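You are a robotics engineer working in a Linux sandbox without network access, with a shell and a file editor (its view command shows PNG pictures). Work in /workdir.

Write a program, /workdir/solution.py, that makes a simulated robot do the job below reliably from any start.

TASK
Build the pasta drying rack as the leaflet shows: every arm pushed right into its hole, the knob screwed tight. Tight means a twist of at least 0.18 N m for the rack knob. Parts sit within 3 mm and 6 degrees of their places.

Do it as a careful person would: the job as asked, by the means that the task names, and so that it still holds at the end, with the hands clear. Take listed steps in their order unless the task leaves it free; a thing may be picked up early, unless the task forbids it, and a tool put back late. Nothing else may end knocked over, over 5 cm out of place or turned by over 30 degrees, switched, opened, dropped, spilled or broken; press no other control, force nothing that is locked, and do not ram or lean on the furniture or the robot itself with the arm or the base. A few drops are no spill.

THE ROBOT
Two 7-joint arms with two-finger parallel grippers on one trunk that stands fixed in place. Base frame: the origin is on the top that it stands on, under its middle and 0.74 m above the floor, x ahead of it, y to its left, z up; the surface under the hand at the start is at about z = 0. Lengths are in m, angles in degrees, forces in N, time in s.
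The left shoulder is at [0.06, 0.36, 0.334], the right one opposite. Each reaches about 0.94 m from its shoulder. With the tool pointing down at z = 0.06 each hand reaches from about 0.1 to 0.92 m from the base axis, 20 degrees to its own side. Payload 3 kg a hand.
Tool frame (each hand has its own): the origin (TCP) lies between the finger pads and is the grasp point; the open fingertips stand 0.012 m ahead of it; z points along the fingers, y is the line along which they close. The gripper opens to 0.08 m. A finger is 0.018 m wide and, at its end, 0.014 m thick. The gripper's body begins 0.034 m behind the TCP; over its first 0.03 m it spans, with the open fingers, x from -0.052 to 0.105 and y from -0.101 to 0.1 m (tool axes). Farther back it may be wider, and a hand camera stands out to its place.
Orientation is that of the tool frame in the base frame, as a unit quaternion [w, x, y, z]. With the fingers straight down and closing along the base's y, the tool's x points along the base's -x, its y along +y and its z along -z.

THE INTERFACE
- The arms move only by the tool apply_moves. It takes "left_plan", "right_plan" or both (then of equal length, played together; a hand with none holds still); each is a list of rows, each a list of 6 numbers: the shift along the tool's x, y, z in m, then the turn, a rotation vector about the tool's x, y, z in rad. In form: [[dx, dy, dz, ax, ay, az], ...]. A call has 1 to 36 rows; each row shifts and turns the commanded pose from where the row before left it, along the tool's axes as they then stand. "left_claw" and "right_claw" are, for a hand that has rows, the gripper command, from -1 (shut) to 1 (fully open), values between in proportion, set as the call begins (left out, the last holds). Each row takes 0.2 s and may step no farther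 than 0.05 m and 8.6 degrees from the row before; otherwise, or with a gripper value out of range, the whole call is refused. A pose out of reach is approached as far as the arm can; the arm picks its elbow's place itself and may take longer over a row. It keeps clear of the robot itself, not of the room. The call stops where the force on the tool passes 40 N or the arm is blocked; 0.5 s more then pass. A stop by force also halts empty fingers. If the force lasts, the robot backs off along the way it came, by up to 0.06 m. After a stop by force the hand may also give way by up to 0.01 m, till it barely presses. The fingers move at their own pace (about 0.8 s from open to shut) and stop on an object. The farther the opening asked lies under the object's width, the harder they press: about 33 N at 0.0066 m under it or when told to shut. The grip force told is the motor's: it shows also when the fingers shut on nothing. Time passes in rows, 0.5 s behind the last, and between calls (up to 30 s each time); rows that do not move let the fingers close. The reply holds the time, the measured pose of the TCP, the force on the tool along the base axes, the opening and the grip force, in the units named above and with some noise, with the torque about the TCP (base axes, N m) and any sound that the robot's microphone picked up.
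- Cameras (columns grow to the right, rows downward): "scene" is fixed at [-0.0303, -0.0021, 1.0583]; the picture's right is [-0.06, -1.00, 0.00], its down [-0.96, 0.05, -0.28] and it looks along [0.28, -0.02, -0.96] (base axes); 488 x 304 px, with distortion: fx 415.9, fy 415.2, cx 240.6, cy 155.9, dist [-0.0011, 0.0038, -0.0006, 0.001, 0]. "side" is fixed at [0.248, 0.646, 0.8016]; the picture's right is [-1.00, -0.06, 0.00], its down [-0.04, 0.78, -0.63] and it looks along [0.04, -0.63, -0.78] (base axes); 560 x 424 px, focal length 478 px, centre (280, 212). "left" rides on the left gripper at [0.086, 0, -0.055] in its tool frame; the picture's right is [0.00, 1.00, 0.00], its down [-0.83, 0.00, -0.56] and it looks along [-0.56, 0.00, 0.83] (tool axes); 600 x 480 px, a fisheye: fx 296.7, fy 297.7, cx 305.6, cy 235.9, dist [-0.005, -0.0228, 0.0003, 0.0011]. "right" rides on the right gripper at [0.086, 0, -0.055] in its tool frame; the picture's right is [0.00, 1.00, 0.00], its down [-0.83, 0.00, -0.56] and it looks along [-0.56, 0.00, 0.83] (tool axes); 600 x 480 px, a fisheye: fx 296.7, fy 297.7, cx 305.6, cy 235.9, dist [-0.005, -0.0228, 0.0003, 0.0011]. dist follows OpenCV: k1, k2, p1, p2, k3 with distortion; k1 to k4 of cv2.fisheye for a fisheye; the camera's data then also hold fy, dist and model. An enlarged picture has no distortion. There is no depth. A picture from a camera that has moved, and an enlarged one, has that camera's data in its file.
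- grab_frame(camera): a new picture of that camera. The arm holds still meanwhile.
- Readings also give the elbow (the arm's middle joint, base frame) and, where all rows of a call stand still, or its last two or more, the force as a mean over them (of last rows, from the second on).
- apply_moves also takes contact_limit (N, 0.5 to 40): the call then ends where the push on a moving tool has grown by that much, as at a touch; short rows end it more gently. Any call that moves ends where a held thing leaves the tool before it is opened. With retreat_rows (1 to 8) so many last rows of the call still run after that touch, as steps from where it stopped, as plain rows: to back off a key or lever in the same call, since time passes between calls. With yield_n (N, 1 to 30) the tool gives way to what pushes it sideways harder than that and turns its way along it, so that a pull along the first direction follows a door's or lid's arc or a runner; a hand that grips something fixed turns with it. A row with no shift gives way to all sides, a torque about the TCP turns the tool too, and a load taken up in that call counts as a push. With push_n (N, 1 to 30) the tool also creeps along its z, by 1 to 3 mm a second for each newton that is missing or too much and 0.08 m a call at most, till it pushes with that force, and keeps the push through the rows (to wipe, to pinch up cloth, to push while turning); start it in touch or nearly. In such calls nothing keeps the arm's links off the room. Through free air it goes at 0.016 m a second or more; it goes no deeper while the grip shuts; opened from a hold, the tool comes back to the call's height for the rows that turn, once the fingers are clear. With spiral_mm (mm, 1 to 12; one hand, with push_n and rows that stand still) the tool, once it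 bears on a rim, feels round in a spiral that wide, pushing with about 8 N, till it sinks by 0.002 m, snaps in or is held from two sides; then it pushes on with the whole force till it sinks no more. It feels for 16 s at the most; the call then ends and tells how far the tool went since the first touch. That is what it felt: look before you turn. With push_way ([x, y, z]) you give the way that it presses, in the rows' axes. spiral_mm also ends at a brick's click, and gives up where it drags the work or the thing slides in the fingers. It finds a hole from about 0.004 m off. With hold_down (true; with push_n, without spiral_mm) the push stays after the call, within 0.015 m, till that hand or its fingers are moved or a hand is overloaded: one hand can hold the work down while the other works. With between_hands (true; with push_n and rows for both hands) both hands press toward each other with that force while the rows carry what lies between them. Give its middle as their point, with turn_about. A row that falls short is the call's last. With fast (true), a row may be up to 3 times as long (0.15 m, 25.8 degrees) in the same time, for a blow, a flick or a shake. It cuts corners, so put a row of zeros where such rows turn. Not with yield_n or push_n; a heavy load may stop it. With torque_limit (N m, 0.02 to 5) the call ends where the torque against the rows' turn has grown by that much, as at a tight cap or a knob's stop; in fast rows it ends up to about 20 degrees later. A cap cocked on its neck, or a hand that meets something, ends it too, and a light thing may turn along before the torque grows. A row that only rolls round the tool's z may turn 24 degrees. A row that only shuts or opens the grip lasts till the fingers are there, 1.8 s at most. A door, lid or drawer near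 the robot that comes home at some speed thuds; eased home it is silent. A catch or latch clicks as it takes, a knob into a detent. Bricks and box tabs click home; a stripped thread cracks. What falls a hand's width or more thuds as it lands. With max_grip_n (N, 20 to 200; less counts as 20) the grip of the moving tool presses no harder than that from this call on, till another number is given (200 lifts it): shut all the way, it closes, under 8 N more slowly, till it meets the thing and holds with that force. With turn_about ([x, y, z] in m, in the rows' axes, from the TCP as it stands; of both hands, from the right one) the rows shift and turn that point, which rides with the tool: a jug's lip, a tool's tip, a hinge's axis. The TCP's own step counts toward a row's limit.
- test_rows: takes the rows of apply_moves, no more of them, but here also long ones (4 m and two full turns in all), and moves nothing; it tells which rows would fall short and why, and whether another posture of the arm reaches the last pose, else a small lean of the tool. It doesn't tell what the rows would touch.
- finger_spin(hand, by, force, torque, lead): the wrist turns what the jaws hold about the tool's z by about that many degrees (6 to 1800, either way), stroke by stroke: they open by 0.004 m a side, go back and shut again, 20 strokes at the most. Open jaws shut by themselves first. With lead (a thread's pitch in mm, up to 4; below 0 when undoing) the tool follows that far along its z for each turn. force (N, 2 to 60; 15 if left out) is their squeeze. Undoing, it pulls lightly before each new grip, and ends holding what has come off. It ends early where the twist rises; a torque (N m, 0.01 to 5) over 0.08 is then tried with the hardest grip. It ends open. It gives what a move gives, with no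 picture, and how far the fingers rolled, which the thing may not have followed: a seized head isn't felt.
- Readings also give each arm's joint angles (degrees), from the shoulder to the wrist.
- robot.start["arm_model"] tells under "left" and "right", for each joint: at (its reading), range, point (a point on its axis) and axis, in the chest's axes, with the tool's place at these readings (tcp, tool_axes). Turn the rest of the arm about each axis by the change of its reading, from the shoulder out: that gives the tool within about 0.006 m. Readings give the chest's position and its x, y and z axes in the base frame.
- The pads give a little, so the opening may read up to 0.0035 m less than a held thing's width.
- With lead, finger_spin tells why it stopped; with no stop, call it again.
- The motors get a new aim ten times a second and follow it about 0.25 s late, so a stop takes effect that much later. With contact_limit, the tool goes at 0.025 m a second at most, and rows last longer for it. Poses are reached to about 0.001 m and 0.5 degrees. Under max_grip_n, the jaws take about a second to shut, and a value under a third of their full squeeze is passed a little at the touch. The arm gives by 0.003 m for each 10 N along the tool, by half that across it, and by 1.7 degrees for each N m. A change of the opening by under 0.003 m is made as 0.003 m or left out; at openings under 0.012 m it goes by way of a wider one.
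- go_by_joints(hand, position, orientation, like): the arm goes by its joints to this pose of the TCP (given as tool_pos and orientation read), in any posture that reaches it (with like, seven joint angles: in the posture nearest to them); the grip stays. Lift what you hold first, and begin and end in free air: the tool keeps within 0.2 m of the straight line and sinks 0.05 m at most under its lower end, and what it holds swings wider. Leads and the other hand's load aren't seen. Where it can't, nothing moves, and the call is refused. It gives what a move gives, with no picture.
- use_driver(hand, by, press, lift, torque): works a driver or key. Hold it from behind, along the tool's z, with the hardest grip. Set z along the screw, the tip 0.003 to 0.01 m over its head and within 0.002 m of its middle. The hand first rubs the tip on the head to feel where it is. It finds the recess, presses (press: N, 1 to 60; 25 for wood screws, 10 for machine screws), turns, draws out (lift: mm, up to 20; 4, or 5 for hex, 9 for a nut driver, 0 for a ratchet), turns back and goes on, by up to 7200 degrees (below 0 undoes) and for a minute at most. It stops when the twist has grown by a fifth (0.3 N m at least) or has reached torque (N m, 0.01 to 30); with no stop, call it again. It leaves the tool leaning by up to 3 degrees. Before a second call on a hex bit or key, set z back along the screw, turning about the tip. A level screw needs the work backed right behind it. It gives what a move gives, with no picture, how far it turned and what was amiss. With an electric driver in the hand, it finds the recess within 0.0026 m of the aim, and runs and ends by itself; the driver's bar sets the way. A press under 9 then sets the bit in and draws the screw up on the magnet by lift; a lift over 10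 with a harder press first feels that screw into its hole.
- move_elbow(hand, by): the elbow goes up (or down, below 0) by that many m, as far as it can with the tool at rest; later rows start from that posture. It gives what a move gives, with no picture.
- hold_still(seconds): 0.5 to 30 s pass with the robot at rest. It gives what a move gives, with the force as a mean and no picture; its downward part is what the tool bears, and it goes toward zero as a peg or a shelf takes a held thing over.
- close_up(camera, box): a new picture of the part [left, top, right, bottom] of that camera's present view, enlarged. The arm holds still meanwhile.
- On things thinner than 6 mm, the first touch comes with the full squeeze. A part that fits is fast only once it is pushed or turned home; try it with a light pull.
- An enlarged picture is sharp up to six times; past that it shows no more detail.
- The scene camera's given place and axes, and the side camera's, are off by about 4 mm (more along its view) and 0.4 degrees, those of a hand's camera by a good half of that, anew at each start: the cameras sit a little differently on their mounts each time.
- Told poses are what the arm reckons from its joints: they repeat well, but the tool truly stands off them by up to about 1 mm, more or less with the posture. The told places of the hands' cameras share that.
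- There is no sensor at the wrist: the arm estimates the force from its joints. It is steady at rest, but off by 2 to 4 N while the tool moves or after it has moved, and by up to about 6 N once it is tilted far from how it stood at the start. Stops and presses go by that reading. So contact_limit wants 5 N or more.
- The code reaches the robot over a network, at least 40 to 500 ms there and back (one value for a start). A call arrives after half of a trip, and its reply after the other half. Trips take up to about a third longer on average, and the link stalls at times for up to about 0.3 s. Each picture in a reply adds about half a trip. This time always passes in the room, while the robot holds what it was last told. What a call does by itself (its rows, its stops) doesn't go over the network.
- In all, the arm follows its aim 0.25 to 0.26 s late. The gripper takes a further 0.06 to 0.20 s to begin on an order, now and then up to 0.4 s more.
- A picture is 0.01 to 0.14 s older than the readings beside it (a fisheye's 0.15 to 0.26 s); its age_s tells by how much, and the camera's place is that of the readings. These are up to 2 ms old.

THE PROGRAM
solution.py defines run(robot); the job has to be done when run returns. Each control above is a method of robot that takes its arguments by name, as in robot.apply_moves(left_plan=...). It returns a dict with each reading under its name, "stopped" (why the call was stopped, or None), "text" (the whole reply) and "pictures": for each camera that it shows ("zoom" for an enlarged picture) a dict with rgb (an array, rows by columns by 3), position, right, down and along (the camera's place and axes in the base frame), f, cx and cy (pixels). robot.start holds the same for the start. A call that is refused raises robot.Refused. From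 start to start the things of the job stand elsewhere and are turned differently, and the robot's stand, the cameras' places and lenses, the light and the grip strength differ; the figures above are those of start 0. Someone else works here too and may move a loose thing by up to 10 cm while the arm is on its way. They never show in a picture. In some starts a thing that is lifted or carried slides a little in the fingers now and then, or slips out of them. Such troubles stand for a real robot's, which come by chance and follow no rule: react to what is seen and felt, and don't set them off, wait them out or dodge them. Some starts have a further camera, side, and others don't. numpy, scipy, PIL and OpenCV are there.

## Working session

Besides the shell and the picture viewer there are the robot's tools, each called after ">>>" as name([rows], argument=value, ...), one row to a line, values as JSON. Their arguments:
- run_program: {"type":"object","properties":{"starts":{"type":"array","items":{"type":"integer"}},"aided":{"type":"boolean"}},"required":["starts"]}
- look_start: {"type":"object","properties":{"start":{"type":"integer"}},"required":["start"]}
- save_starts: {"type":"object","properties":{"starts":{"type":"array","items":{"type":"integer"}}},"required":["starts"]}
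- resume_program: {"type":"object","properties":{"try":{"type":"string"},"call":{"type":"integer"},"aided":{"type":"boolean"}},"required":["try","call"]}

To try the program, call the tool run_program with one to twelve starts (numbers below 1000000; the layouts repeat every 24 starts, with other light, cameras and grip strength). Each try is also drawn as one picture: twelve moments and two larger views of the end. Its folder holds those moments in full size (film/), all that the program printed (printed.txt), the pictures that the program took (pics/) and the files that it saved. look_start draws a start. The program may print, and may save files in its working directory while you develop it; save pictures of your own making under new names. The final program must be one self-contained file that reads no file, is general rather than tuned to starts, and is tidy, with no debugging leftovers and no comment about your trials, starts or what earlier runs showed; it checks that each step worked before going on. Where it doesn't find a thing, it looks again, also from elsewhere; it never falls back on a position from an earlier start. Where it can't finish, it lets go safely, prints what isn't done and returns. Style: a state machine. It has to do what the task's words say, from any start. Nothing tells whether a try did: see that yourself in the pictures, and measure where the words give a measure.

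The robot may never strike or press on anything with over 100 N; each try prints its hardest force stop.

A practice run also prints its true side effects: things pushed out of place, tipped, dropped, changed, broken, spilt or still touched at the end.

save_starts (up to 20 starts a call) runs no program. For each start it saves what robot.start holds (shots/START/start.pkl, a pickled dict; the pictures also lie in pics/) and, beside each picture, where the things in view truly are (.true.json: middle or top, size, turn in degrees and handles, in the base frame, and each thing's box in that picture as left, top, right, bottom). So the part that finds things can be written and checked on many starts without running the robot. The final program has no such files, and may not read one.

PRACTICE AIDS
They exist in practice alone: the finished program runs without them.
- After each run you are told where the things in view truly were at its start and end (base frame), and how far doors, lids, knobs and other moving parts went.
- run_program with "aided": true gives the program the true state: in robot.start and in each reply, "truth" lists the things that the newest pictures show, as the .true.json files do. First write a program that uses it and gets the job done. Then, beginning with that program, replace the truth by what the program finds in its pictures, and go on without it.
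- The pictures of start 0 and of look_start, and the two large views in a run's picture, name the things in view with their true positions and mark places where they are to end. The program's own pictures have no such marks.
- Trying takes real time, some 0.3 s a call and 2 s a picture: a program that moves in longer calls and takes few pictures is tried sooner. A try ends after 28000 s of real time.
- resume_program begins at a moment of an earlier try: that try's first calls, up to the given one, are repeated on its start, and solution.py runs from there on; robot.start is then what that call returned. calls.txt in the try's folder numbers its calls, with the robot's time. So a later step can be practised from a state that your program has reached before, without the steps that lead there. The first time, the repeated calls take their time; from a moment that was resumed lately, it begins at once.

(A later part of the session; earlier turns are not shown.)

```bash
cd /workdir && cat src/90_job.py
```

```text
# ---------------------------------------------------------------- the job

# Where a hole is tried for, upward and sideways from where it is seen.
TRIAL_OFFSETS = 0.0025 * np.array([(0, 0, 0), (0, 0, 0), (-1, 0, 0), (1, 0, 0), (-2, 0, 0), (0, 1, 0), (0, -1, 0)])


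class State(Enum):
    SURVEY = auto()
    FIND_STAND = auto()
    CALIBRATE = auto()
    SEARCH = auto()
    MOVE_STAND = auto()
    CHOOSE = auto()
    PICK = auto()
    ROLL = auto()
    SET_DOWN = auto()
    THREAD = auto()
    INSERT = auto()
    PUSH = auto()
    SCREW = auto()
    TIGHTEN = auto()
    INSPECT = auto()
    RECOVER = auto()
    FINISH = auto()
    END = auto()


class Job:
    """The state machine: each state is the method of its name, which returns the next state."""

    def __init__(self, robot):
        self.body, self.state = Body(robot), State.SURVEY
        self.bench = self.worker = self.gauge = self.chooser = self.errand = self.trouble = self.clue = None
        self.calibrated = self.sited = False
        self.inspected = True
        self.setbacks, self.choices, self.rolls = Counter(), Counter(), Counter()  # by stage
        self.pushes = Counter()  # by hole
        self.fallen = Counter()  # the kinds of part that may lie anyhow, and how often they have been missed

    @property
    def stage(self):
        """The number of parts that the rack still lacks."""
        return len(self.bench.rack.needs())

    def run(self):
        while self.state is not State.END:
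            try:
                self.state = getattr(self, self.state.name.lower())()
            except (Setback, self.body.robot.Refused) as trouble:
                self.trouble, self.state = trouble, State.RECOVER

    def survey(self):
        """Lifts both hands over the table and sees where its edges, the walls and the leaflet are."""
        body = self.body
        for hand, side in zip(HANDS, (1, -1)):
            here = body.pose(hand)
            body.glide(hand, here.shifted(max(0, SAFE_HEIGHT - here.p[2]) * UP))
            body.glide(hand, pointing_down((0.38, 0.36 * side, 0.42), 0), settle=2)
        pictures = [body.look(hand) for hand in HANDS]
        self.bench = Bench(Room(pictures))
        for picture in pictures:
            self.bench.note_ground(picture)
        self.worker = Worker(body, self.bench)
        self.gauge, self.chooser = Gauge(self.worker), Chooser(self.worker)
        return State.FIND_STAND

    def find_stand(self):
        """Seeks the stand's base with the cameras as they are, and then from over one place after another."""
        worker, rack = self.worker, self.bench.rack
        rack.pose, self.calibrated, self.sited = None, False, False
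        overheads = (worker.hand for spot in self.bench.lookouts() if worker.hover(spot))
        for camera in chain(HANDS, ["scene"], overheads):
            rack.pose = self.gauge.spot_stand(camera)
            if rack.pose:
                return State.CHOOSE
        raise StandLost("the stand is not to be seen")

    def calibrate(self):
        """Looks at the stand from three sides with each hand, to correct its camera and see how the post is turned."""
        worker, rack, fits = self.worker, self.bench.rack, []
        for hand in HANDS:
            toward = bearing(rack.pose.p - self.body.arms[hand].shoulder)
            nearer = np.outer((0, -0.06, -0.12, -0.2), heading(toward))
            for turn in np.radians([-60, 0, 60]):
                views = stand_views(rack, toward + turn + np.radians([0, -20, 20, -40, 40]), nearer)
                worker.travel(worker.plan(hand, views, self.bench.solids()))
                fits.append(self.gauge.fit_stand(ROUND_STAND, (0.007, 0.007, 0.005, 0.005, 0.005, 0)))
            self.body.correction[hand] *= mount_error(fits[-3:])
        self.gauge.stand_bearing(fits)
        self.gauge.stand()
        self.calibrated = True
        return State.CHOOSE

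    def search(self):
        """Looks over the table, from the clue outward, till no part is missing."""
        bench, clue = self.bench, self.clue
        spots, self.clue = bench.lookouts(), None
        if clue is None:
            clue = bench.rack.pose.p
        else:
            bench.doubt(clue)
            self.look_over(flat(clue))
        spot = clue
        while spots and bench.missing():
            distances = [np.linalg.norm(other - clue) + np.linalg.norm(other - spot) / 2 for other in spots]
            spot = spots.pop(np.argmin(distances))
            self.look_over(spot)
        if bench.missing():
            self.fallen.update(bench.missing())
            raise Setback(f"no {bench.missing()[0].name} is to be found")
        return State.CHOOSE

    def look_over(self, spot):
        """Notes the parts and the bare ground round a spot."""
        worker, bench = self.worker, self.bench
        if worker.hover(spot):
            picture = worker.look(spot + ring(0.2, 0, 16)[0])
            picture.blockers += POLE + bench.rack.solids()
            bench.note_ground(picture)
            for part in find_parts(picture, bench.room, USUAL_RESTS):
                if part.kind not in self.fallen:
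                    bench.note(part)
            for kind in self.fallen.keys() & bench.missing():
                least = max(0.78 - 0.08 * self.fallen[kind], 0.55)
                confirmed = [self.gauge.close_look(part, least) for part in find_fallen(picture, bench, kind)[:4]]
                for part in sorted(filter(None, confirmed), key=lambda part: -part.quality):
                    if kind in bench.missing():
                        bench.note(part)

    def move_stand(self):
        """Lifts the stand by its post to a place near by, if the hands couldn't reach round it where it is."""
        worker, rack = self.worker, self.bench.rack
        site = self.chooser.better_site()
        if reach := site and worker.plan_either(carryings(rack, site), self.bench.solids(bare=True)):
            worker.travel(reach, POST.opening)
            try:
                worker.take(Part(POST, self.gauge.stand()), reach.way)
                worker.carry(site * reach.way.grip.inverse())
            except Setback as trouble:
                raise StandLost(str(trouble)) from trouble
            rack.pose = Pose(flat(worker.tool.p), site.R)
            worker.leave()
            self.gauge.stand()
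        for part in self.bench.parts:
            part.handy = False
        self.sited = True
        return State.CHOOSE

    def choose(self):
        """Sees to what is not known or not right yet, and then picks the next step of the leaflet."""
        bench, rack = self.bench, self.bench.rack
        self.choices[self.stage] += 1
        for wanted, state in ((self.choices[self.stage] > 6 * PATIENCE, State.FINISH),
                              (rack.pose is None, State.FIND_STAND),
                              (self.worker.held, State.SET_DOWN),
                              (not self.calibrated, State.CALIBRATE),
                              (not self.inspected, State.INSPECT),
                              (any(self.pushes[hole] < 3 for hole in rack.proud), State.PUSH),
                              (self.clue is not None or bench.missing(), State.SEARCH),
                              (not self.sited, State.MOVE_STAND),
                              (not rack.needs(), State.FINISH if rack.tight else State.TIGHTEN)):
            if wanted:
                return state
        self.errand = self.chooser.next_errand()
        if not self.errand:
            nearest = bench.loose(ARM if rack.open_holes() else STACK[rack.height])[0]
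            bench.parts.remove(nearest)
            self.sited = False
            raise Setback(f"the next {nearest.kind.name} can't be reached", nearest.pose.p)
        return State.PICK

    def pick(self):
        """Looks at the part once more from close by, takes it and lifts it."""
        worker, part, way = self.worker, self.errand.part, self.errand.reach.way
        kind, expected = part.kind, way.goal * way.grip
        worker.travel(self.errand.reach, kind.opening)
        pose = self.gauge.lying(kind, expected)
        if not pose:
            self.bench.parts.remove(part)
            raise Setback(f"the {kind.name} is not where it was", expected.p)
        part.pose = pose
        distance, angle = expected.gap(pose)
        if distance > 0.012 or angle > 0.2:
            return State.CHOOSE
        self.bench.parts.remove(part)
        on_table = kind is ARM and pose.p[2] < 2 * ARM.radius
        if on_table and self.rolls[self.stage] < 3 and (side := self.gauge.open_side(part)) is not None:
            if reach := worker.plan_either(rollings(part, side), self.bench.solids()):
                self.errand.reach = reach
                return State.ROLL
        worker.take(part, way)
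        worker.leave(pace=0.015)
        self.gauge.grip()
        return self.errand.then

    def roll(self):
        """Rolls an arm that lies against a mat's edge onto the open table, where it is then sought anew."""
        self.rolls[self.stage] += 1
        self.clue = self.errand.part.pose.p
        self.worker.travel(self.errand.reach, ARM.opening)
        self.worker.rake(self.errand.reach.way)
        return State.CHOOSE

    def set_down(self):
        """Puts the held part on a bare spot, as nearly upright as its grip allows, and sees how it comes to rest."""
        worker, kind = self.worker, self.worker.held.kind
        reach = self.chooser.setting_down(worker.hand, worker.held)
        worker.travel(reach)
        goal = reach.way.goal
        worker.exits = reach.way.poses()
        worker.move(goal.shifted(0.018 * UP))
        worker.feel(goal.shifted(-0.012 * UP))
        left = worker.tool * worker.held.pose
        worker.release()
        worker.leave()
        if pose := self.gauge.lying(kind, left.squared(left.z, UP)):
            self.bench.note(Part(kind, pose, 0.0, handy=True))
        else:
            self.clue = left.p
        return State.CHOOSE

    def over_post(self):
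        """Brings the held part just over the stud, and returns its way down."""
        worker = self.worker
        worker.travel(self.chooser.threading(worker.hand, worker.held.pose))
        self.gauge.stand()
        way = min(threadings(self.bench.rack, self.gauge.grip()), key=lambda way: worker.tool.gap(way.goal)[1])
        worker.exits = way.poses()[::-1]
        worker.aim(worker.exits[0])
        return way

    def thread(self):
        """Lowers a hub or a spacer onto the post, lets it slide to its seat and sees that it is there."""
        worker, rack = self.worker, self.bench.rack
        kind, way = worker.held.kind, self.over_post()
        if not worker.work_in(way.goal):
            raise StandLost(f"the {kind.name} doesn't go onto the post")
        worker.release()
        worker.leave()
        if not self.gauge.on_post(rack.seat(rack.height)):
            raise Mishap(f"the {kind.name} is not on its seat", rack.pose.p)
        rack.height += 1
        return State.CHOOSE

    def insert(self):
        """Brings the held arm before its hole, pushes it in till the rack pushes back, and sees that it stays."""
        worker, gauge, rack, hole = self.worker, self.gauge, self.bench.rack, self.errand.hole
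        reach = self.chooser.insertion(worker.hand, hole, [(worker.held.pose, 0)])
        worker.travel(reach)
        view, above, before = reach.way.leads
        hub = gauge.hub(hole[0])
        seat = rack.arm(hole).shifted((hub.p - rack.arm(hole).p)[2] * UP)
        worker.move((seat * worker.held.pose.inverse()).shifted(above), settle=1)
        for aside in TRIAL_OFFSETS @ seat.R.T:
            goal = seat.shifted(aside) * gauge.grip().inverse()
            worker.exits = [goal.shifted(before), goal.shifted(above)]
            worker.aim(goal.shifted(before))
            if self.enter(hole, hub, aside):
                break
            worker.move(goal.shifted(before), pace=0.002)
        else:
            raise Setback("the arm doesn't find its hole")
        worker.press(goal, -seat.z)
        worker.release()
        worker.exits = [goal.shifted(0.04 * UP), goal.shifted(view)]
        worker.leave()
        gauge.hub(hole[0])
        if not gauge.arm(hole):
            raise Mishap("the arm is not in its hole", seat.p)
        return State.CHOOSE

    def enter(self, hole, hub, aside):
        """Puts the held arm's tip into the hole, and tells whether it went in rather than pushed the rack away."""
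        worker, gauge = self.worker, self.gauge
        inward, free = -self.bench.rack.arm(hole).z, worker.force
        hub = gauge.peep(hole[0], hub)
        way = self.to_mouth(hole, hub)
        worker.wriggle(way - (way @ inward) * inward + aside, (way @ inward + 0.006) * inward)
        return (free - worker.force) @ inward < 3.5 and self.to_mouth(hole, gauge.peep(hole[0], hub)) @ inward < -0.003

    def to_mouth(self, hole, hub):
        """The way from the held arm's tip to the mouth of the hole, with its hub at this pose."""
        tip = (self.worker.tool * self.worker.held.pose)(-ARM.half * UP)
        return self.bench.rack.arm(hole, hub)((HOLE_DEPTH - ARM.half) * UP) - tip

    def push(self):
        """Pushes an arm that stands proud of its seat home, with shut fingers on its end."""
        worker, rack = self.worker, self.bench.rack
        hole = min(rack.proud, key=self.pushes.__getitem__)
        self.pushes[hole] += 1
        self.look_at_arms([hole])
        if home := rack.proud.get(hole):
            reach = worker.plan_either(pushings(home), self.bench.solids(leave_out=hole))
            worker.travel(reach, 0.0)
            worker.exits = reach.way.poses()[::-1]
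            worker.move(worker.exits[0])
            worker.press(reach.way.goal, -home.z)
            worker.move(worker.exits[0], pace=0.002)
            self.look_at_arms([hole])
        return State.CHOOSE

    def screw(self):
        """Sets the knob on the stud and gives it its first turns."""
        worker = self.worker
        way = self.over_post()
        worker.feel(way.goal, 6)
        if abs((worker.tool * worker.held.pose).p[2] - KNOB.half - STUD_TOP) > 0.004:
            raise Setback("the knob doesn't meet the stud")
        worker.spin(720)
        self.bench.rack.height += 1
        return State.TIGHTEN

    def tighten(self):
        """Turns the knob till it is down on the hub and has stood the full twist twice."""
        worker, rack, level = self.worker, self.bench.rack, len(STACK) - 1
        reach = worker.plan_either(round_grasps(Part(KNOB, rack.seat(level)), [0]), self.bench.solids(leave_out=level))
        worker.travel(reach, KNOB.opening)
        self.gauge.hub(level - 1)
        worker.exits, stops = reach.way.poses(), 0
        for _ in range(8):
            knob = self.gauge.knob()
            if knob is None:
                rack.height -= 1
                raise Mishap("the knob is not on the stud", rack.pose.p)
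            if stops >= 2 and knob.p[2] < rack.seat(level).p[2] + 0.002:
                rack.tight, self.inspected = True, False
                return State.CHOOSE
            worker.aim(Pose(knob.p + KNOB.grip_height * UP, axes(-UP, worker.tool.x)))
            stops = stops + 1 if worker.spin(1800) else 0
        raise Setback("the knob doesn't get tight")

    def inspect(self):
        """Looks at the rack from all round, and notes what is truly on it."""
        worker, gauge, rack = self.worker, self.gauge, self.bench.rack
        if rack.height < len(STACK) - 1 and not rack.open_holes():
            worker.travel(worker.plan_either(stand_views(rack, np.arange(8) * np.pi / 4), self.bench.solids()))
            gauge.stand()
            if gauge.on_post(rack.seat(rack.height)):
                rack.height += 1
            elif perched := gauge.on_post(rack.pose * Pose((POST_TOP + STACK[rack.height].half) * UP)):
                self.bench.note(Part(STACK[rack.height], perched, handy=True))
        for number in range(4):
            self.look_at_arms([hole for hole in rack.holes(rack.height) if hole[1] == number])
        self.inspected = True
        return State.CHOOSE

    def look_at_arms(self, holes):
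        """Sees from above how the arms sit in these holes; one that doesn't show is sought from either side."""
        worker, gauge, rack = self.worker, self.gauge, self.bench.rack
        for aside in (0, 0.6, -0.6):
            if holes:
                worker.travel(worker.plan_either(arm_views(rack, holes, aside), self.bench.solids()), 0.08)
                gauge.hub(rack.holes(rack.height)[-1][0])
                holes = [hole for hole in holes if not gauge.arm(hole) and hole in rack.filled]
        rack.filled -= set(holes)

    def recover(self):
        """Gets the hand clear after a setback and decides how to go on."""
        if not self.worker:
            return State.FINISH
        worker, rack, trouble = self.worker, self.bench.rack, self.trouble
        self.setbacks[self.stage] += 1
        if self.setbacks[self.stage] > PATIENCE:
            return State.FINISH
        worker.shun()
        worker.leave()
        if getattr(trouble, "clue", None) is not None:
            self.clue = trouble.clue
        if isinstance(trouble, Mishap) and self.errand:
            self.fallen |= Counter([] if worker.held else [self.errand.part.kind])
            self.inspected &= bool(rack.pose) and np.linalg.norm(flat(worker.tool.p - rack.pose.p)) > 0.3
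        if isinstance(trouble, StandLost):
            return State.FIND_STAND
        return self.errand.then if worker.held and self.setbacks[self.stage] % 2 else State.CHOOSE

    def finish(self):
        """Puts down what is still held, takes the hands clear and tells what isn't done."""
        if self.worker:
            with suppress(Setback, self.body.robot.Refused):
                if self.worker.held:
                    self.set_down()
            with suppress(Setback, self.body.robot.Refused):
                self.worker.stand_back()
        faults = self.bench.rack.faults() if self.bench else ["nothing is built"]
        print(f"Not done: {'; '.join(faults)} ({self.trouble})." if faults else "The rack is built.")
        return State.END


def run(robot):
    Job(robot).run()
```

```bash
cd /workdir && cat src/44_fit.py src/05_const.py && cat dev/gset.py && cat dev/gset2.py
```

```text
# ---------------------------------------------------------------- fitting shapes to pictures


class Trace:
    """A shape's outline in one picture, and how it moves with small shifts and turns along the given axes."""

    def __init__(self, picture, shape, pose, along, others):
        points, tangents = shape.outline(pose.inverse()(picture.frame.p))
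        points, tangents = pose(points), tangents @ pose.R.T
        self.total = len(points)
        seen = picture.shows(points, others)
        points, tangents = points[seen], tangents[seen]
        self.picture, self.points, self.pixels = picture, points, picture.project(points)
        slope = np.stack([picture.project(points + step) - self.pixels for step in 1e-5 * np.eye(3)], -1) / 1e-5
        self.normals = unit(np.einsum("nij,nj->ni", slope, tangents)[:, ::-1] * (1, -1) + 1e-12)
        lever = np.stack([np.cross(axis, points - pose.p) for axis in along.T], -1)
        self.motion = np.concatenate([slope @ along, slope @ lever], 2)
        self.across = np.einsum("ni,nik->nk", self.normals, self.motion)


class Fit:
    """Finds the pose of a shape near a guess; spread is the guess's doubt in shift and turn along the axes."""

    def __init__(self, pictures, shape, guess, spread, along=None, others=None):
        self.pictures, self.shape, self.others = pictures, shape, others
        self.guess = self.pose = guess
        self.spread = np.maximum(spread, 1e-6)
        self.along = np.eye(3) if along is None else along
        self.quality = self.ends = self.seen = 0.0
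        self.covariance = np.diag(self.spread ** 2)

    def _traces(self):
        traces = [Trace(picture, self.shape, self.pose, self.along, self.others) for picture in self.pictures]
        return [trace for trace in traces if len(trace.points) >= 8]

    def offset(self):
        shift, turn = self.pose.p - self.guess.p, rotvec(self.pose.R @ self.guess.R.T)
        return np.concatenate([shift @ self.along, turn @ self.along])

    def _step(self, step):
        self.pose = self.pose.turned(self.along @ step[3:]).shifted(self.along @ step[:3])

    def search(self, count=1500):
        """A population of poses climbs onto the edges, first blurred and then ever sharper."""
        rng = np.random.default_rng(0)
        for doubt in (1.0, 0.3):
            traces = self._traces()
            if not traces:
                break
            motion = np.vstack([trace.across for trace in traces])
            stiffness = motion.T @ motion / len(motion)
            reach = doubt * np.sqrt(np.trace(stiffness * np.outer(self.spread, self.spread)))
            offset, steps = self.offset(), rng.normal(size=(count, 6)) * self.spread * doubt
            steps[0] = 0
            for blur in [b for b in (8, 8, 5, 5, 3) if b < reach / 3] + [3, 2, 2, 1.3]:
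                score = np.hstack([self._support(trace, steps, blur) for trace in traces]).mean(1)
                score -= 0.004 * (((steps + offset) / self.spread) ** 2).sum(1)
                best = steps[np.argsort(-score)[:count // 12]]
                jitter = np.linalg.cholesky(np.linalg.inv(4 * stiffness / blur ** 2 + np.diag(4 / self.spread ** 2)))
                steps = np.vstack([best, np.repeat(best, 11, 0) + rng.normal(size=(11 * len(best), 6)) @ jitter.T])
            self._step(best[0])
        return self.refine()

    @staticmethod
    def _support(trace, steps, blur):
        some = slice(None, None, len(trace.points) // 120 + 1)
        pixels = trace.pixels[some] + (steps @ trace.motion[some].reshape(-1, 6).T).reshape(len(steps), -1, 2)
        return trace.picture.edges.support(pixels, trace.normals[some], blur)

    def refine(self):
        """Draws the outline onto the nearest edges; quality is the share of it that then lies on one."""
        for reach in (4, 3, 2, 2):
            traces = self._traces()
            if not traces:
                self.quality = self.ends = self.seen = 0.0
                break
            found = [trace.picture.edges.nearest(trace.pixels, trace.normals, reach) for trace in traces]
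            miss, clear = np.hstack(found)
            motion, step = np.vstack([trace.across for trace in traces]), np.zeros(6)
            for _ in range(4):
                weight = clear / (1 + ((miss - motion @ step) / (0.4 * reach)) ** 2) ** 2 / 2
                matrix = motion.T @ (motion * weight[:, None]) + np.diag(self.spread ** -2.0)
                step = np.linalg.solve(matrix, motion.T @ (weight * miss) - self.offset() / self.spread ** 2)
            self._step(step)
            hits = clear / (1 + ((miss - motion @ step) / 1.5) ** 4)
            height = (np.vstack([trace.points for trace in traces]) - self.pose.p) @ self.pose.z
            self.quality = float(hits.mean())
            self.ends = min(np.mean(hits[end]) if end.any() else 0.0
                            for end in (height < self.shape.bottom + 0.002, height > self.shape.top - 0.002))
            self.seen = max(len(trace.points) / trace.total for trace in traces)
            self.covariance = np.linalg.inv(matrix)
        return self

    def rate(self, blur=1.3):
        """How well the outline lies on edges just as it stands."""
        traces = self._traces()
        return float(np.hstack([self._support(t, np.zeros((1, 6)), blur) for t in traces]).mean()) if traces else 0.0


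def best_spin(fits, shape):
    """The bearing of a shape with four like sides that suits best where these fits have found its round form."""
    def rate(angle):
        return sum(Fit(fit.pictures, shape, spun(fit.pose, angle), np.zeros(6), others=fit.others).rate(2)
                   for fit in fits)

    return max(np.radians(np.arange(0, 90, 2.5)), key=rate)


def spun(pose, angle):
    """The pose turned about its own axis, so that its x has this bearing."""
    return Pose(pose.p, axes(pose.z, heading(angle)))


def square_bearing(fits, shape):
    """How a shape with four like sides is turned, from fits of its round form in several views."""
    rough, doubt = best_spin(fits, shape), (0.0003, 0.0003, 0.0003, 0.001, 0.001, 0.05)
    fits = [Fit(fit.pictures, shape, spun(fit.pose, rough), doubt, others=fit.others).refine() for fit in fits]
    return rough + np.average([fit.offset()[5] for fit in fits], weights=[1 / fit.covariance[5, 5] for fit in fits])


def mount_error(fits):
    """The error of a hand camera's mount, from free fits of the stand, which truly stands upright on the table."""
    rows = [np.eye(6, 8) / np.array([0.0015, 0.0015, 0.005, 0.004, 0.004, 0.004])[:, None]]
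    misses = [np.zeros(6)]
    for fit in fits:
        camera = fit.pictures[0].frame
        lever = np.cross(camera.R.T, fit.pose.p - camera.p).T
        effect = np.block([[camera.R, lever], [np.zeros((3, 3)), camera.R]])[:5]
        arm_error = effect @ np.diag([0.0003 ** 2] * 3 + [0.0008 ** 2] * 3) @ effect.T
        weight = np.linalg.inv(np.linalg.cholesky(fit.covariance[:5, :5] + arm_error))
        rows.append(weight @ np.hstack([effect, -np.eye(5, 2)]))
        misses.append(-weight @ np.concatenate([fit.pose.p - flat(fits[0].pose.p), np.cross(UP, fit.pose.z)[:2]]))
    error = np.linalg.lstsq(np.vstack(rows), np.concatenate(misses), rcond=None)[0]
    return Pose(error[:3], rot(error[3:6]))
# Sizes of the kit's parts, in m.
BASE_RADIUS, BASE_HEIGHT, SEAT_HEIGHT = 0.0849, 0.021, 0.15
POST_SIDE, POST_BEVEL, POST_TOP, STUD_TOP, STUD_PITCH = 0.01, 0.0004, 0.2692, 0.281, 0.00125
HUB_RADIUS, HUB_HEIGHT, HUB_SQUARE, HOLE_RIM, HOLE_DEPTH = 0.029, 0.026, 0.0106, 0.0069, 0.018
SPACER_RADIUS, SPACER_HEIGHT, SPACER_BORE = 0.015, 0.022, 0.0075
DOWEL_RADIUS, DOWEL_LENGTH, DROOP = 0.006, 0.15, np.radians(2)
KNOB_RADIUS, KNOB_HEIGHT = 0.017, 0.034
LEAFLET_SIZE, LEAFLET_LEAN = np.array([0, 0.423, 0.306]), np.radians(61)

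SAFE_HEIGHT = 0.36  # of the tool, over all that stands on the table
LEAST_GAP = 0.004  # between the robot and what it passes
UPRIGHT = 0.6  # the greatest tilt, in rad, of a part that still stands on its foot
TOPPLE = 0.4  # the greatest angle, in rad, through which a part may be left to settle when it is put down
MOST_PLAY = 0.003  # by which an arm may stand out of its seat
KNOB_TORQUE = 0.27  # N m: tight with a margin
PATIENCE = 8  # setbacks at one step before the job is given up
"""the second look at each held arm, replayed offline"""
from off import *
import re, ast, os
def cases(runs):
    for d in sorted(d for r in runs for d in glob.glob(f'/workdir/runs/{r}*')):
        s = int(d.split('start')[1])
        zooms = sorted(glob.glob(d + '/pics/*_zoom.png'), key=lambda f: int(os.path.basename(f).split('_')[0]))
        calls = [int(l.split()[0]) for l in open(d + '/calls.txt') if 'close_up' in l]
        assert len(calls) == len(zooms), d
        pic = dict(zip(calls, zooms)); moves = {int(l.split()[0]): l for l in open(d + '/moves.txt')}
        lines = open(d + '/log.txt').read().split('\n')
        for i, l in enumerate(lines):
            if 'PICK -> INSERT' not in l: continue
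            c0 = int(l.split()[2][1:]); rest = []
            for x in lines[i + 1:]:
                if 'INSERT ->' in x or 'SETBACK' in x: rest.append(x); break
                rest.append(x)
            g = [x for x in rest if 'fit grip' in x]
            if not g: continue
            c = int(g[0].split()[2][1:]); flags = ''.join('T' if 'True' in x else 'F' for x in rest if ' enter ' in x) + ('!' if 'SETBACK' in rest[-1] else '')
            j = load(f'{d}/k{c0:04d}_INSERT.pkl', s); h = j.worker.hand
            def put(c):
                mv = moves[max(k for k in moves if k < c)]; lists = [ast.literal_eval(x) for x in re.findall(r'\[[^\]]*\]', mv)[:5]]
                r = j.body.reading; r[h + '_tool_pos'] = np.array(lists[0]) / 1000; r[h + '_orientation'] = lists[1]; r[h + '_joint angles'] = lists[4]; r[h + '_width'] = float(re.search(r' w ([\d.]+)', mv)[1])
                a = json.load(open(pic[c][:-3] + 'json')); a['rgb'] = cv2.imread(pic[c])[..., ::-1].copy()
                return m.Picture(a, j.body.correction[h], j.body.solids(h))
            yield os.path.basename(d), c0, c, flags, j, put
if __name__ == '__main__':
    import sys
    out = []
    for name, c0, c, flags, j, put in cases(sys.argv[2:]):
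        p = put(c); tool = j.worker.tool; pose = tool * j.worker.held.pose
        tip0 = pose(-m.ARM.half * m.UP); shows = bool(p.shows(pose([-m.ARM.half * m.UP]))[0])
        spread = (0.002, 0.0006, 0.002, 0.01, 0.05 * shows, 0.01)
        row = dict(name=name, c0=c0, c=c, flags=flags, shows=shows)
        for key, fit in (('ref', m.Fit([p], m.ARM.rough, pose, spread, tool.R).refine()), ('sea', m.Fit([p], m.ARM.rough, pose, spread, tool.R).search())):
            row[key] = (fit.quality, float(fit.ends), *(1000 * (fit.pose(-m.ARM.half * m.UP) - tip0) @ tool.R))
        out.append(row)
    pickle.dump(out, open(sys.argv[1], 'wb'))
from gset import *
import sys
out = []
for name, c0, c, flags, j, put in cases(sys.argv[2:]):
    p0 = put(c0); first = j.worker.tool * j.worker.held.pose; seen = p0.frame.inverse() * first
    f0 = m.Fit([p0], m.ARM.rough, first, np.zeros(6), j.worker.tool.R).refine()
    p = put(c); tool = j.worker.tool; pose = p.frame * seen
    tip0 = pose(-m.ARM.half * m.UP); shows = bool(p.shows(pose([-m.ARM.half * m.UP]))[0])
    spread = (0.002, 0.0006, 0.002, 0.01, 0.05 * shows, 0.01)
    row = dict(name=name, c0=c0, c=c, flags=flags, shows=shows, first=(f0.quality, float(f0.ends)))
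    for key, fit in (('fix', m.Fit([p], m.ARM.rough, pose, np.zeros(6), tool.R).refine()), ('ref', m.Fit([p], m.ARM.rough, pose, spread, tool.R).refine()), ('sea', m.Fit([p], m.ARM.rough, pose, spread, tool.R).search())):
        row[key] = (fit.quality, float(fit.ends), *(1000 * (fit.pose(-m.ARM.half * m.UP) - tip0) @ tool.R))
    out.append(row)
pickle.dump(out, open(sys.argv[1], 'wb'))
```

```bash
cd /workdir && cat src/50_body.py src/40_camera.py src/46_kit.py && cat dev/hook.py
```

```text
# ---------------------------------------------------------------- the robot


class Setback(Exception):
    """A step did not work; the state machine looks again, near the clue if there is one, and retries."""

    def __init__(self, why, clue=None):
        super().__init__(why)
        self.clue = clue


class Mishap(Setback):
    """A setback in which a part may have fallen or the rack may have been knocked."""


class StandLost(Mishap):
    """The stand has to be found anew."""


class Body:
    """The robot's controls in terms of poses."""

    def __init__(self, robot):
        self.robot, self.reading = robot, robot.start
        chest = Pose(robot.start["chest position"], np.array(robot.start["chest axes"]).T)
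        self.arms = {hand: ArmModel(robot.start["arm_model"][hand], chest) for hand in HANDS}
        self.lens = {name: Picture(data) for name, data in robot.start["pictures"].items()}
        self.mount = {hand: self.pose(hand).inverse() * self.lens[hand].told for hand in HANDS}
        self.correction = {name: Pose() for name in self.lens}

    def pose(self, hand):
        w, x, y, z = self.reading[hand + "_orientation"]
        return Pose(self.reading[hand + "_tool_pos"], Rotation.from_quat([x, y, z, w]).as_matrix())

    def joints(self, hand):
        return np.radians(self.reading[hand + "_joint angles"])

    def opening(self, hand):
        return self.reading[hand + "_width"]

    def force(self, hand):
        return np.array(self.reading[hand + "_force"])

    def swing(self, hand, q, pose):
        """Goes by the joints to a pose, in the posture nearest to q."""
        x, y, z, w = Rotation.from_matrix(pose.R).as_quat()
        self.reading = self.robot.go_by_joints(hand=hand, position=pose.p.tolist(), like=np.degrees(q).tolist(),
                                               orientation=[float(v) for v in (w, x, y, z)])
        return self.reading["stopped"]

    def glide(self, hand, goal, pace=0.035, opening=None, settle=0, **options):
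        """Goes straight to a pose, at most pace in a row, and tells why it was stopped, if it was."""
        here = self.pose(hand)
        distance, angle = here.gap(goal)
        count = int(max(distance / pace, angle / 0.13)) + 1
        poses = [here.toward(goal, k / count) for k in range(count + 1)]
        steps = [a.inverse() * b for a, b in zip(poses, poses[1:])]
        rows = [[*step.p.tolist(), *rotvec(step.R).tolist()] for step in steps] + [[0.0] * 6] * settle
        if opening is not None:
            options[hand + "_claw"] = opening / 0.04 - 1
        for first in range(0, len(rows), 36):
            self.reading = self.robot.apply_moves(**{hand + "_plan": rows[first:first + 36]}, **options)
            if self.reading["stopped"]:
                break
        return self.reading["stopped"]

    def nudge(self, hand, offsets):
        """Passes small offsets from where the tool is told to be, so that a push that it has is kept."""
        steps = np.diff([np.zeros(3), *offsets], axis=0) @ self.pose(hand).R
        self.reading = self.robot.apply_moves(**{hand + "_plan": [[*step.tolist(), 0, 0, 0] for step in steps]})
        return self.reading["stopped"]

    def jaws(self, hand, opening):
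        """Sets the opening, with the arm at rest."""
        self.reading = self.robot.apply_moves(**{hand + "_plan": [[0.0] * 6], hand + "_claw": opening / 0.04 - 1})

    def spin(self, hand, degrees):
        """Screws on what is between the fingers, and tells why it stopped early, if it did."""
        self.reading = self.robot.finger_spin(hand=hand, by=degrees, force=20, torque=KNOB_TORQUE,
                                              lead=1000 * STUD_PITCH)
        return self.reading["stopped"]

    def camera(self, name, tool=None):
        """A camera's frame; for a hand's camera, with the tool as it stands or at the given pose."""
        told = (tool or self.pose(name)) * self.mount[name] if name in HANDS else self.lens[name].told
        return told * self.correction[name]

    def look(self, name, points=None):
        """A picture from a camera, enlarged round the points if any are given."""
        lens = self.lens[name]
        if points is None and name in HANDS:
            reply = self.robot.grab_frame(camera=name)
            return Picture(reply["pictures"][name], self.correction[name], self.solids(name))
        low, high = np.zeros(2), lens.size
        if points is not None:
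            pixels = lens.project(points, self.camera(name))
            half = np.clip(np.ptp(pixels, axis=0).max() / 2, 50, lens.size.min() / 2)
            middle = np.clip((pixels.min(0) + pixels.max(0)) / 2, half, lens.size - half)
            low, high = middle - half, middle + half
        reply = self.robot.close_up(camera=name, box=[int(v) for v in (*low, *high)])
        return Picture(reply["pictures"]["zoom"], self.correction[name], self.solids(name))

    def solids(self, camera=None):
        """The robot's own parts, as they may block the view of this camera."""
        balls, boxes = [], []
        for hand in HANDS:
            tool, arm = self.pose(hand), self.arms[hand]
            centres, radii = arm.spheres(self.joints(hand), finger_spheres(self.opening(hand)))
            keep = np.ones(len(radii), bool)
            if hand == camera:
                keep[len(arm.link):len(arm.link) + len(arm.hand)] = False
                boxes.append((tool * Pose((0, 0, -0.07)), np.array([0.0235, 0.102, 0.0335])))
            balls += [(c, c, r) for c, r in zip(centres[0, keep], radii[keep])]
        return Obstacles(rods=balls, boxes=boxes)
# ---------------------------------------------------------------- pictures


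def smooth(image, sigma):
    return cv2.GaussianBlur(image, (0, 0), sigma)


def sample(image, pixels):
    """The image's values at these (column, row) places; zero outside it."""
    at = np.asarray(pixels, np.float32)
    return cv2.remap(image, at, None, cv2.INTER_LINEAR, borderMode=cv2.BORDER_CONSTANT)


def doubled(normal):
    """A direction as its doubled angle, in which opposite directions are the same."""
    x, y = normal[..., 0], normal[..., 1]
    return np.stack([x * x - y * y, 2 * x * y], -1)


class Edges:
    """The edges of an image, judged by contrast relative to the brightness so that shade matters little."""

    def __init__(self, rgb, sigma=1.2):
        image = smooth(rgb.astype(np.float32), sigma)
        level = smooth(image, 4 * sigma) + 12
        self.dx = cv2.Sobel(image, -1, 1, 0, scale=sigma / 8) / level
        self.dy = cv2.Sobel(image, -1, 0, 1, scale=sigma / 8) / level
        self.faint = max(0.012, 3 * float(np.median(np.linalg.norm(self.dx[::4, ::4], axis=2))))
        self.blurred = {}

    @cached_property
    def lines(self):
        """Thin edges, as doubled directions of a length that saturates with the contrast."""
        dx, dy = self.dx, self.dy
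        tensor = np.dstack([(dx * dx - dy * dy).sum(2), 2 * (dx * dy).sum(2)])
        power = np.linalg.norm(tensor, axis=2)
        angle = np.arctan2(tensor[..., 1], tensor[..., 0]) / 2
        grid = np.dstack(np.meshgrid(np.arange(power.shape[1]), np.arange(power.shape[0])))
        normal = np.dstack([np.cos(angle), np.sin(angle)])
        crest = (power >= sample(power, grid + normal)) & (power > sample(power, grid - normal))
        beside = np.minimum(sample(power, grid + 3 * normal), sample(power, grid - 3 * normal))
        sharp = np.maximum(power - beside, 0) * crest
        return (tensor / (power[..., None] + 1e-12) * (sharp / (sharp + self.faint ** 2))[..., None]).astype(np.float32)

    def field(self, blur):
        """The thin edges spread by a blur, each with a crest of about one."""
        if blur not in self.blurred:
            self.blurred[blur] = smooth(self.lines, blur) * np.float32(2.5 * blur)
        return self.blurred[blur]

    def support(self, pixels, normals, blur):
        """For each row of outline points, how well edges of their direction lie under each."""
        return np.clip((sample(self.field(blur), pixels) * doubled(normals)).sum(-1), -0.5, 1)

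    def nearest(self, pixels, normals, reach):
        """Offset along each normal to the likeliest edge within reach, and that edge's clearness."""
        steps = np.arange(-reach - 1, reach + 1.25, 0.5)
        at = pixels[:, None] + steps[:, None] * normals[:, None]
        dx, dy = sample(self.dx, at), sample(self.dy, at)
        nx, ny = normals[:, 0, None, None], normals[:, 1, None, None]
        across, along = ((dx * nx + dy * ny) ** 2).sum(2), ((dy * nx - dx * ny) ** 2).sum(2)
        power = np.maximum(across - 3 * along, 0)
        before, peak, after = across[:, :-4], across[:, 2:-2], across[:, 4:]
        crest = (peak >= across[:, 1:-3]) & (peak > across[:, 3:-1])
        clear = crest * (power / (power + self.faint ** 2))[:, 2:-2]
        rows, best = np.arange(len(at)), np.argmax(clear / (1 + (steps[2:-2] / reach) ** 2), axis=1)
        shift = (after - before) / (2 * np.maximum(2 * peak - before - after, 1e-12))
        return steps[2:-2][best] + np.clip(shift[rows, best], -0.5, 0.5), clear[rows, best]


class Picture:
    """A picture with its camera (x right, y down, z along the view) and the solids that may block the view."""

    def __init__(self, data, correction=None, blockers=None):
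        self.rgb = data["rgb"]
        self.told = Pose(data["position"], axes(np.array(data["along"]), np.array(data["right"])))
        self.frame = self.told * correction if correction else self.told
        self.focal = np.array([data["f"], data.get("fy", data["f"])])
        self.centre = np.array([data["cx"], data["cy"]]) - 0.5
        self.fisheye = data["dist"] if data.get("model") == "fisheye" else None
        self.size = np.array(self.rgb.shape[1::-1])
        self.blockers = blockers or Obstacles()

    @cached_property
    def edges(self):
        return Edges(self.rgb, 0.8 if self.fisheye is not None else 1.2)

    def project(self, points, frame=None):
        frame = frame or self.frame
        local = (points - frame.p) @ frame.R
        if self.fisheye is None:
            return self.centre + self.focal * local[..., :2] / np.maximum(local[..., 2:], 1e-4)
        radius = np.linalg.norm(local[..., :2], axis=-1, keepdims=True) + 1e-12
        angle = np.arctan2(radius, local[..., 2:])
        bent = angle * np.polyval([*self.fisheye[::-1], 1], np.minimum(angle, 1.2) ** 2)
        return self.centre + self.focal * local[..., :2] * bent / radius

    def frames(self, points):
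        """Which of the points fall inside the picture."""
        pixels = self.project(points)
        inside = ((pixels > 4) & (pixels < self.size - 5)).all(-1)
        return inside & (unit(points - self.frame.p) @ self.frame.z > 0.53)

    def shows(self, points, others=None):
        """Which of the points are inside the picture and not hidden."""
        seen = self.frames(points)
        solids = self.blockers + others if others else self.blockers
        seen[seen] = ~solids.blocks(points[seen], self.frame.p)
        return seen
# ---------------------------------------------------------------- the kit


class Kind:
    """A kind of part: its shape, the height along its axis where it is best gripped, and its side holes' twist."""

    def __init__(self, name, shape, grip_height=0.0, twist=None):
        self.name, self.shape, self.grip_height, self.twist = name, shape, grip_height, twist
        self.rough = shape if twist is None else PLAIN_HUB
        self.radius, self.half = shape.radius, shape.top
        self.opening = min(2 * self.radius + 0.016, 0.08)


PLAIN_HUB = hub_shape()
GREEN, WHITE, RED = HUBS = [Kind(f"{colour} hub", hub_shape(twist), 0.009, twist) for colour, twist in
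                            (("green", 0.0), ("white", np.radians(30)), ("red", np.radians(60)))]
SPACER = Kind("spacer", spacer_shape(), 0.011)
KNOB = Kind("knob", knob_shape(), 0.008)
ARM, ARM_FROM_TIP = Kind("arm", dowel_shape()), dowel_shape(DOWEL_LENGTH / 2)
STAND, ROUND_STAND = stand_shape(), stand_shape(post=False)
POST = Kind("stand", Shape([[(0, 0.2), (POST_SIDE / 2, 0.2), (POST_SIDE / 2, POST_TOP), (0, POST_TOP)]]), 0.262)
STACK = [GREEN, SPACER, WHITE, SPACER, RED, KNOB]
SEATED = HUB_RADIUS - HOLE_DEPTH + DOWEL_LENGTH / 2
RACK_RADIUS = SEATED + DOWEL_LENGTH / 2


class Part:
    """A part and where it is; its z is its axis."""

    def __init__(self, kind, pose, quality=1.0, handy=False):
        self.kind, self.pose, self.quality = kind, pose, quality
        self.handy = handy  # whether it is known to lie where it can be taken when its turn comes

    def solids(self):
        if self.kind is ARM:
            reach = (ARM.half - 0.003) * self.pose.z
            return Obstacles(rods=[(self.pose.p - reach, self.pose.p + reach, ARM.radius)])
        return Obstacles(drums=[(self.pose, self.kind.radius, self.kind.half)])

    def spheres(self):
        """Spheres (x, y, z, radius) that cover the part."""
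        kind = self.kind
        if kind is ARM:
            points, radius = np.linspace(-1, 1, 13)[:, None] * (kind.half - 0.004) * UP, 0.0075
        else:
            radius = min(kind.half, 0.011)
            points = np.vstack([ring(kind.radius - radius, z, 6)[0] for z in {radius - kind.half, kind.half - radius}])
        return np.column_stack([self.pose(points), np.full(len(points), radius)])

    def extent(self, margin=0.0):
        """Points that span the part."""
        spheres = self.spheres()
        return np.vstack([ball(sphere[:3], sphere[3] + margin) for sphere in spheres])

    def overlaps(self, other):
        """Whether the two are at one place as seen from above; arms may lie across each other."""
        if self.kind is other.kind is ARM and abs(self.pose.z @ other.pose.z) < 0.98:
            return False
        spheres = self.spheres()
        points = spheres[:, :3] + (other.pose.p[2] - self.pose.p[2]) * UP
        return bool((other.solids().distance(points) < spheres[:, 3] - 0.004).any())

    @property
    def tilt(self):
        return between(self.pose.z, UP)


class Rack:
    """The stand with so many parts of the stack on its post, and the holes (level, number) that have their arms."""

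    def __init__(self, pose, height=0, filled=()):
        self.pose, self.height, self.filled = pose, height, set(filled)
        self.bearing = 0.0  # of the post's sides, as last seen
        self.proud = {}  # by hole, the pose to which an arm has yet to be pushed
        self.tight = False

    @staticmethod
    def stack_top(count):
        return SEAT_HEIGHT + sum(2 * kind.half for kind in STACK[:count])

    def seat(self, level):
        return self.pose * Pose((self.stack_top(level) + STACK[level].half) * UP)

    def arm(self, hole, hub=None):
        """The pose of the arm in a hole, its z outward, with the hub at its seat or where it was seen."""
        level, number = hole
        outward = heading(STACK[level].twist + number * np.pi / 2)
        return (hub or self.seat(level)) * Pose(SEATED * outward, axes(outward, UP))

    def holes(self, below=len(STACK)):
        return [(level, number) for level in range(below) if STACK[level] in HUBS for number in range(4)]

    def open_holes(self):
        return [hole for hole in self.holes(self.height) if hole not in self.filled]

    def before(self, level):
        """The rack as it will be when that level is to go on."""
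        return Rack(self.pose, level, self.holes(level))

    def extent(self):
        """Points that span the stand."""
        return self.pose(np.vstack([ring(BASE_RADIUS + 0.012, BASE_HEIGHT / 2, 12)[0], ball(STUD_TOP * UP, 0.012)]))

    def needs(self):
        return STACK[self.height:] + [ARM] * (len(self.holes()) - len(self.filled))

    def faults(self):
        """What keeps the rack from being finished, in words."""
        lacking = [f"{count} x {kind.name} not fitted" for kind, count in Counter(self.needs()).items()]
        return lacking + ["an arm is not right in"] * bool(self.proud) + ["the knob is not tight"] * (not self.tight)

    def solids(self, bare=False, leave_out=None):
        """The rack's solids, or all the space where it may be; bare leaves out the stand itself."""
        pose, solids = self.pose, Obstacles()
        if pose is None:
            return Obstacles(boxes=[(Pose((0.4, 0, 0)), np.array([0.23, 0.6, STUD_TOP]))])
        if not bare:
            solids = Obstacles(rods=[(pose(SEAT_HEIGHT * UP), pose((STUD_TOP - 0.005) * UP), 0.005)], drums=[
                (pose * Pose(BASE_HEIGHT / 2 * UP), BASE_RADIUS, BASE_HEIGHT / 2),
                (pose * Pose(SEAT_HEIGHT / 2 * UP), 0.018, SEAT_HEIGHT / 2)])
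        for level in set(range(self.height)) - {leave_out}:
            solids += Part(STACK[level], self.seat(level)).solids()
        for hole in self.filled - {leave_out}:
            solids += Part(ARM, self.arm(hole).shifted(-0.002 * UP)).solids()
        return solids
import time as _time, json as _json, os as _os
_log = open('log.txt', 'w'); _mlog = open('moves.txt', 'w'); _t0 = _time.time(); _n = [0]; _job = [None]; _truth = [[]]
def _say(*a):
    print(f"{_time.time()-_t0:5.0f} {_job[0].body.reading['time']:6.1f} c{_n[0]}", *a, file=_log, flush=True)
def _mm(v): return np.round(np.asarray(v) * 1000, 1).tolist()
class _Spy:
    def __init__(self, robot): self.r = robot; self.start = robot.start; self.Refused = robot.Refused
    def __getattr__(self, name):
        f = getattr(self.r, name)
        def call(**k):
            try: out = f(**k)
            except self.Refused as e:
                _say('REFUSED', name, str(e)[:300]); raise
            _n[0] += 1
            if out.get('truth'): _truth[0] = out['truth']
            if 'left_tool_pos' in out:
                h = k.get('hand') or ('left' if 'left_plan' in k else 'right' if 'right_plan' in k else _job[0].worker.hand if _job[0].worker else 'left')
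                rows = k.get(h + '_plan', [])
                print(_n[0], f"{out['time']:.1f}", name[:5], h[0], len(rows), _mm(out[h + '_tool_pos']), np.round(out[h + '_orientation'], 4).tolist(), 'F', out[h + '_force'], 'M', out[h + '_moment'], 'w', out[h + '_width'], 'q', out[h + '_joint angles'], (out.get('stopped') or '')[:300], file=_mlog, flush=True)
            if out.get('stopped'): _say('STOP', name, out['stopped'][:110].split('; the comm')[0])
            if name == 'finger_spin': _say('SPIN', k, [l for l in out['text'].split('\n') if not l.startswith(('left_', 'right_', 'chest', 'time'))], [x for x in out if not x.startswith(('left_', 'right_', 'chest', 'time'))], out[k['hand'] + '_tool_pos'], out[k['hand'] + '_moment'])
            for line in out.get('text', '').split('\n'):
                if 'sound' in line.lower() or 'heard' in line.lower(): _say('SOUND', line[:200])
            return out
        return call
def _draw(fit, tag):
    ims = []
    for p in fit.pictures:
        im = (255 * (p.rgb / 255.0) ** 0.7).astype(np.uint8).copy()
        t = Trace(p, fit.shape, fit.pose, np.eye(3), fit.others)
        if len(t.points):
            miss, clear = p.edges.nearest(t.pixels, t.normals, 2)
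            for (u, v), a, c in zip(t.pixels, miss, clear):
                cv2.circle(im, (int(u * 16), int(v * 16)), 20, (0, 255, 255) if c > 0.4 and abs(a) < 1.5 else (255, 0, 255), -1, cv2.LINE_AA, 4)
        ims.append(cv2.resize(im, (600, 600)))
    cv2.imwrite(f'f{_n[0]:04d}_{tag}.jpg', np.hstack(ims)[..., ::-1])
_refine = Fit.refine
def _logged(self):
    import sys
    out = _refine(self); f = sys._getframe(1)
    if f.f_code.co_name == 'search': f = f.f_back
    if f.f_code.co_name in ('fit', 'fit_stand', '<listcomp>'): f = f.f_back
    who = f.f_code.co_name
    if who != 'find_parts':
        o = self.offset(); tr = ''
        if _truth[0]:
            t = min(_truth[0], key=lambda t: np.linalg.norm((np.array(t['centre']) - (self.pose.p if self.shape.top < 0.2 else self.pose.p + 0.141 * UP))))
            tr = f"true {t['name'][-9:]} {_mm(self.pose.p - t['centre'])} yaw {t['yaw']} tilt {t['tilt']}"
        _say(f'  fit {who} q{self.quality:.2f} s{self.seen:.2f} p{_mm(self.pose.p)} d{_mm(o[:3])} {np.degrees(o[3:]).round(1).tolist()} yaw{np.degrees(bearing(self.pose.x)):.1f}', tr)
        _draw(self, who)
    return out
Fit.refine = _logged
def _wrap(cls, name, fmt):
    f = getattr(cls, name)
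    def g(self, *a, **k):
        try: out = f(self, *a, **k)
        except Setback as e:
            if cls is Job: _say('SETBACK', name, e)
            raise
        fmt(self, a, out); return out
    setattr(cls, name, g)
def _parts(j): return ' '.join(f"{p.kind.name[:3]}({p.pose.p[0]:.3f},{p.pose.p[1]:.3f},{p.pose.p[2]*1e3:.0f},q{p.quality:.2f})" for p in j.bench.parts)
def _state(name):
    def fmt(j, a, out):
        extra = ''
        if name == 'choose' and out is State.PICK:
            e = j.errand; extra = f"{e.part.kind.name} {_mm(e.part.pose.p)} {e.reach.hand} {e.then.name} {e.hole} score {e.score:.2f} q{np.degrees(e.reach.posture).round().tolist()}"
        if name == 'search': extra = _parts(j)
        if name == 'survey': r = j.bench.room; extra = f'{r.front:.3f} {r.right:.3f} {r.left:.3f} {r.leaflet((0,0,-.153)).round(3)}'
        if name == 'calibrate': extra = str({h: (_mm(j.body.correction[h].p), np.degrees(rotvec(j.body.correction[h].R)).round(2).tolist()) for h in HANDS}) + f' yaw {np.degrees(bearing(j.bench.rack.pose.x)):.1f}'
        _say(name.upper(), '->', out.name, extra)
        j.state = out; _dump(j, f'k{_n[0]:04d}_{out.name}.pkl')
    return fmt
for _s in State:
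    if _s is not State.END: _wrap(Job, _s.name.lower(), _state(_s.name.lower()))
_wrap(Worker, 'feel', lambda w, a, out: _say('  feel left', round(out * 1000, 1), 'F', w.body.force(w.hand).tolist(), 'off', _mm((a[0].inverse() * w.tool).p)))
_wrap(Worker, 'grope', lambda w, a, out: _say('  grope', out, _mm(w.tool.p), w.body.force(w.hand).tolist()))
_wrap(Job, 'enter', lambda j, a, out: _say('  enter', out, 'F', j.worker.force.tolist()))
_wrap(Gauge, 'arm', lambda g, a, out: _say('  arm', a[0], out, 'PROUD' if a[0] in g.rack.proud else ''))
_wrap(Worker, 'press', lambda w, a, out: _say('  pressed', w.force.tolist(), round((w.tool.p - a[0].p) @ a[1] * 1000, 1)))
_wrap(Worker, 'take', lambda w, a, out: _say('  shut', w.body.opening(w.hand)))
_wrap(Worker, 'travel', lambda w, a, out: _say('  at', w.hand, f'{a[0].score:.2f}', _mm(w.tool.p), 'dq', np.degrees(np.abs(w.body.joints(w.hand) - a[0].posture).max()).round()))
import pickle as _pickle, gzip as _gzip
def _dump(j, path):
    names = {id(v): k for k, v in globals().items() if isinstance(v, (Kind, Shape)) or (isinstance(v, type) and v.__module__ == Job.__module__)}
    class P(_pickle.Pickler):
        def persistent_id(self, o):
            if isinstance(o, State): return ('state', o.name)
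            if isinstance(o, _Spy): return ('robot', '')
            if isinstance(o, BaseException) or o is j.body.reading: return ('none', '')
            if isinstance(o, np.ndarray) and o.dtype == np.uint8 and o.ndim == 3: return ('none', '')
            if id(o) in names: return ('global', names[id(o)])
    with _gzip.open(path, 'wb', 1) as f: P(f).dump(j)
def _load(path, robot):
    class U(_pickle.Unpickler):
        def persistent_load(self, t): return State[t[1]] if t[0] == 'state' else robot if t[0] == 'robot' else None if t[0] == 'none' else globals()[t[1]]
    j = U(_gzip.open(path, 'rb')).load(); j.body.reading = robot.start
    return j
def run(robot):
    if globals().get('_CKPT'):
        j = _job[0] = _load(_CKPT, _Spy(robot)); _n[0] = int(_os.path.basename(_CKPT)[1:5]); j.body.reading = j.body.robot.hold_still(seconds=0.5)
    else:
        j = _job[0] = Job(_Spy(robot))
    _pre = globals().get('_prepare')
    if _pre: _pre(j)
    j.run()
    if j.bench: cv2.imwrite('bare.png', j.bench.bare.astype(np.uint8) * 255)
```

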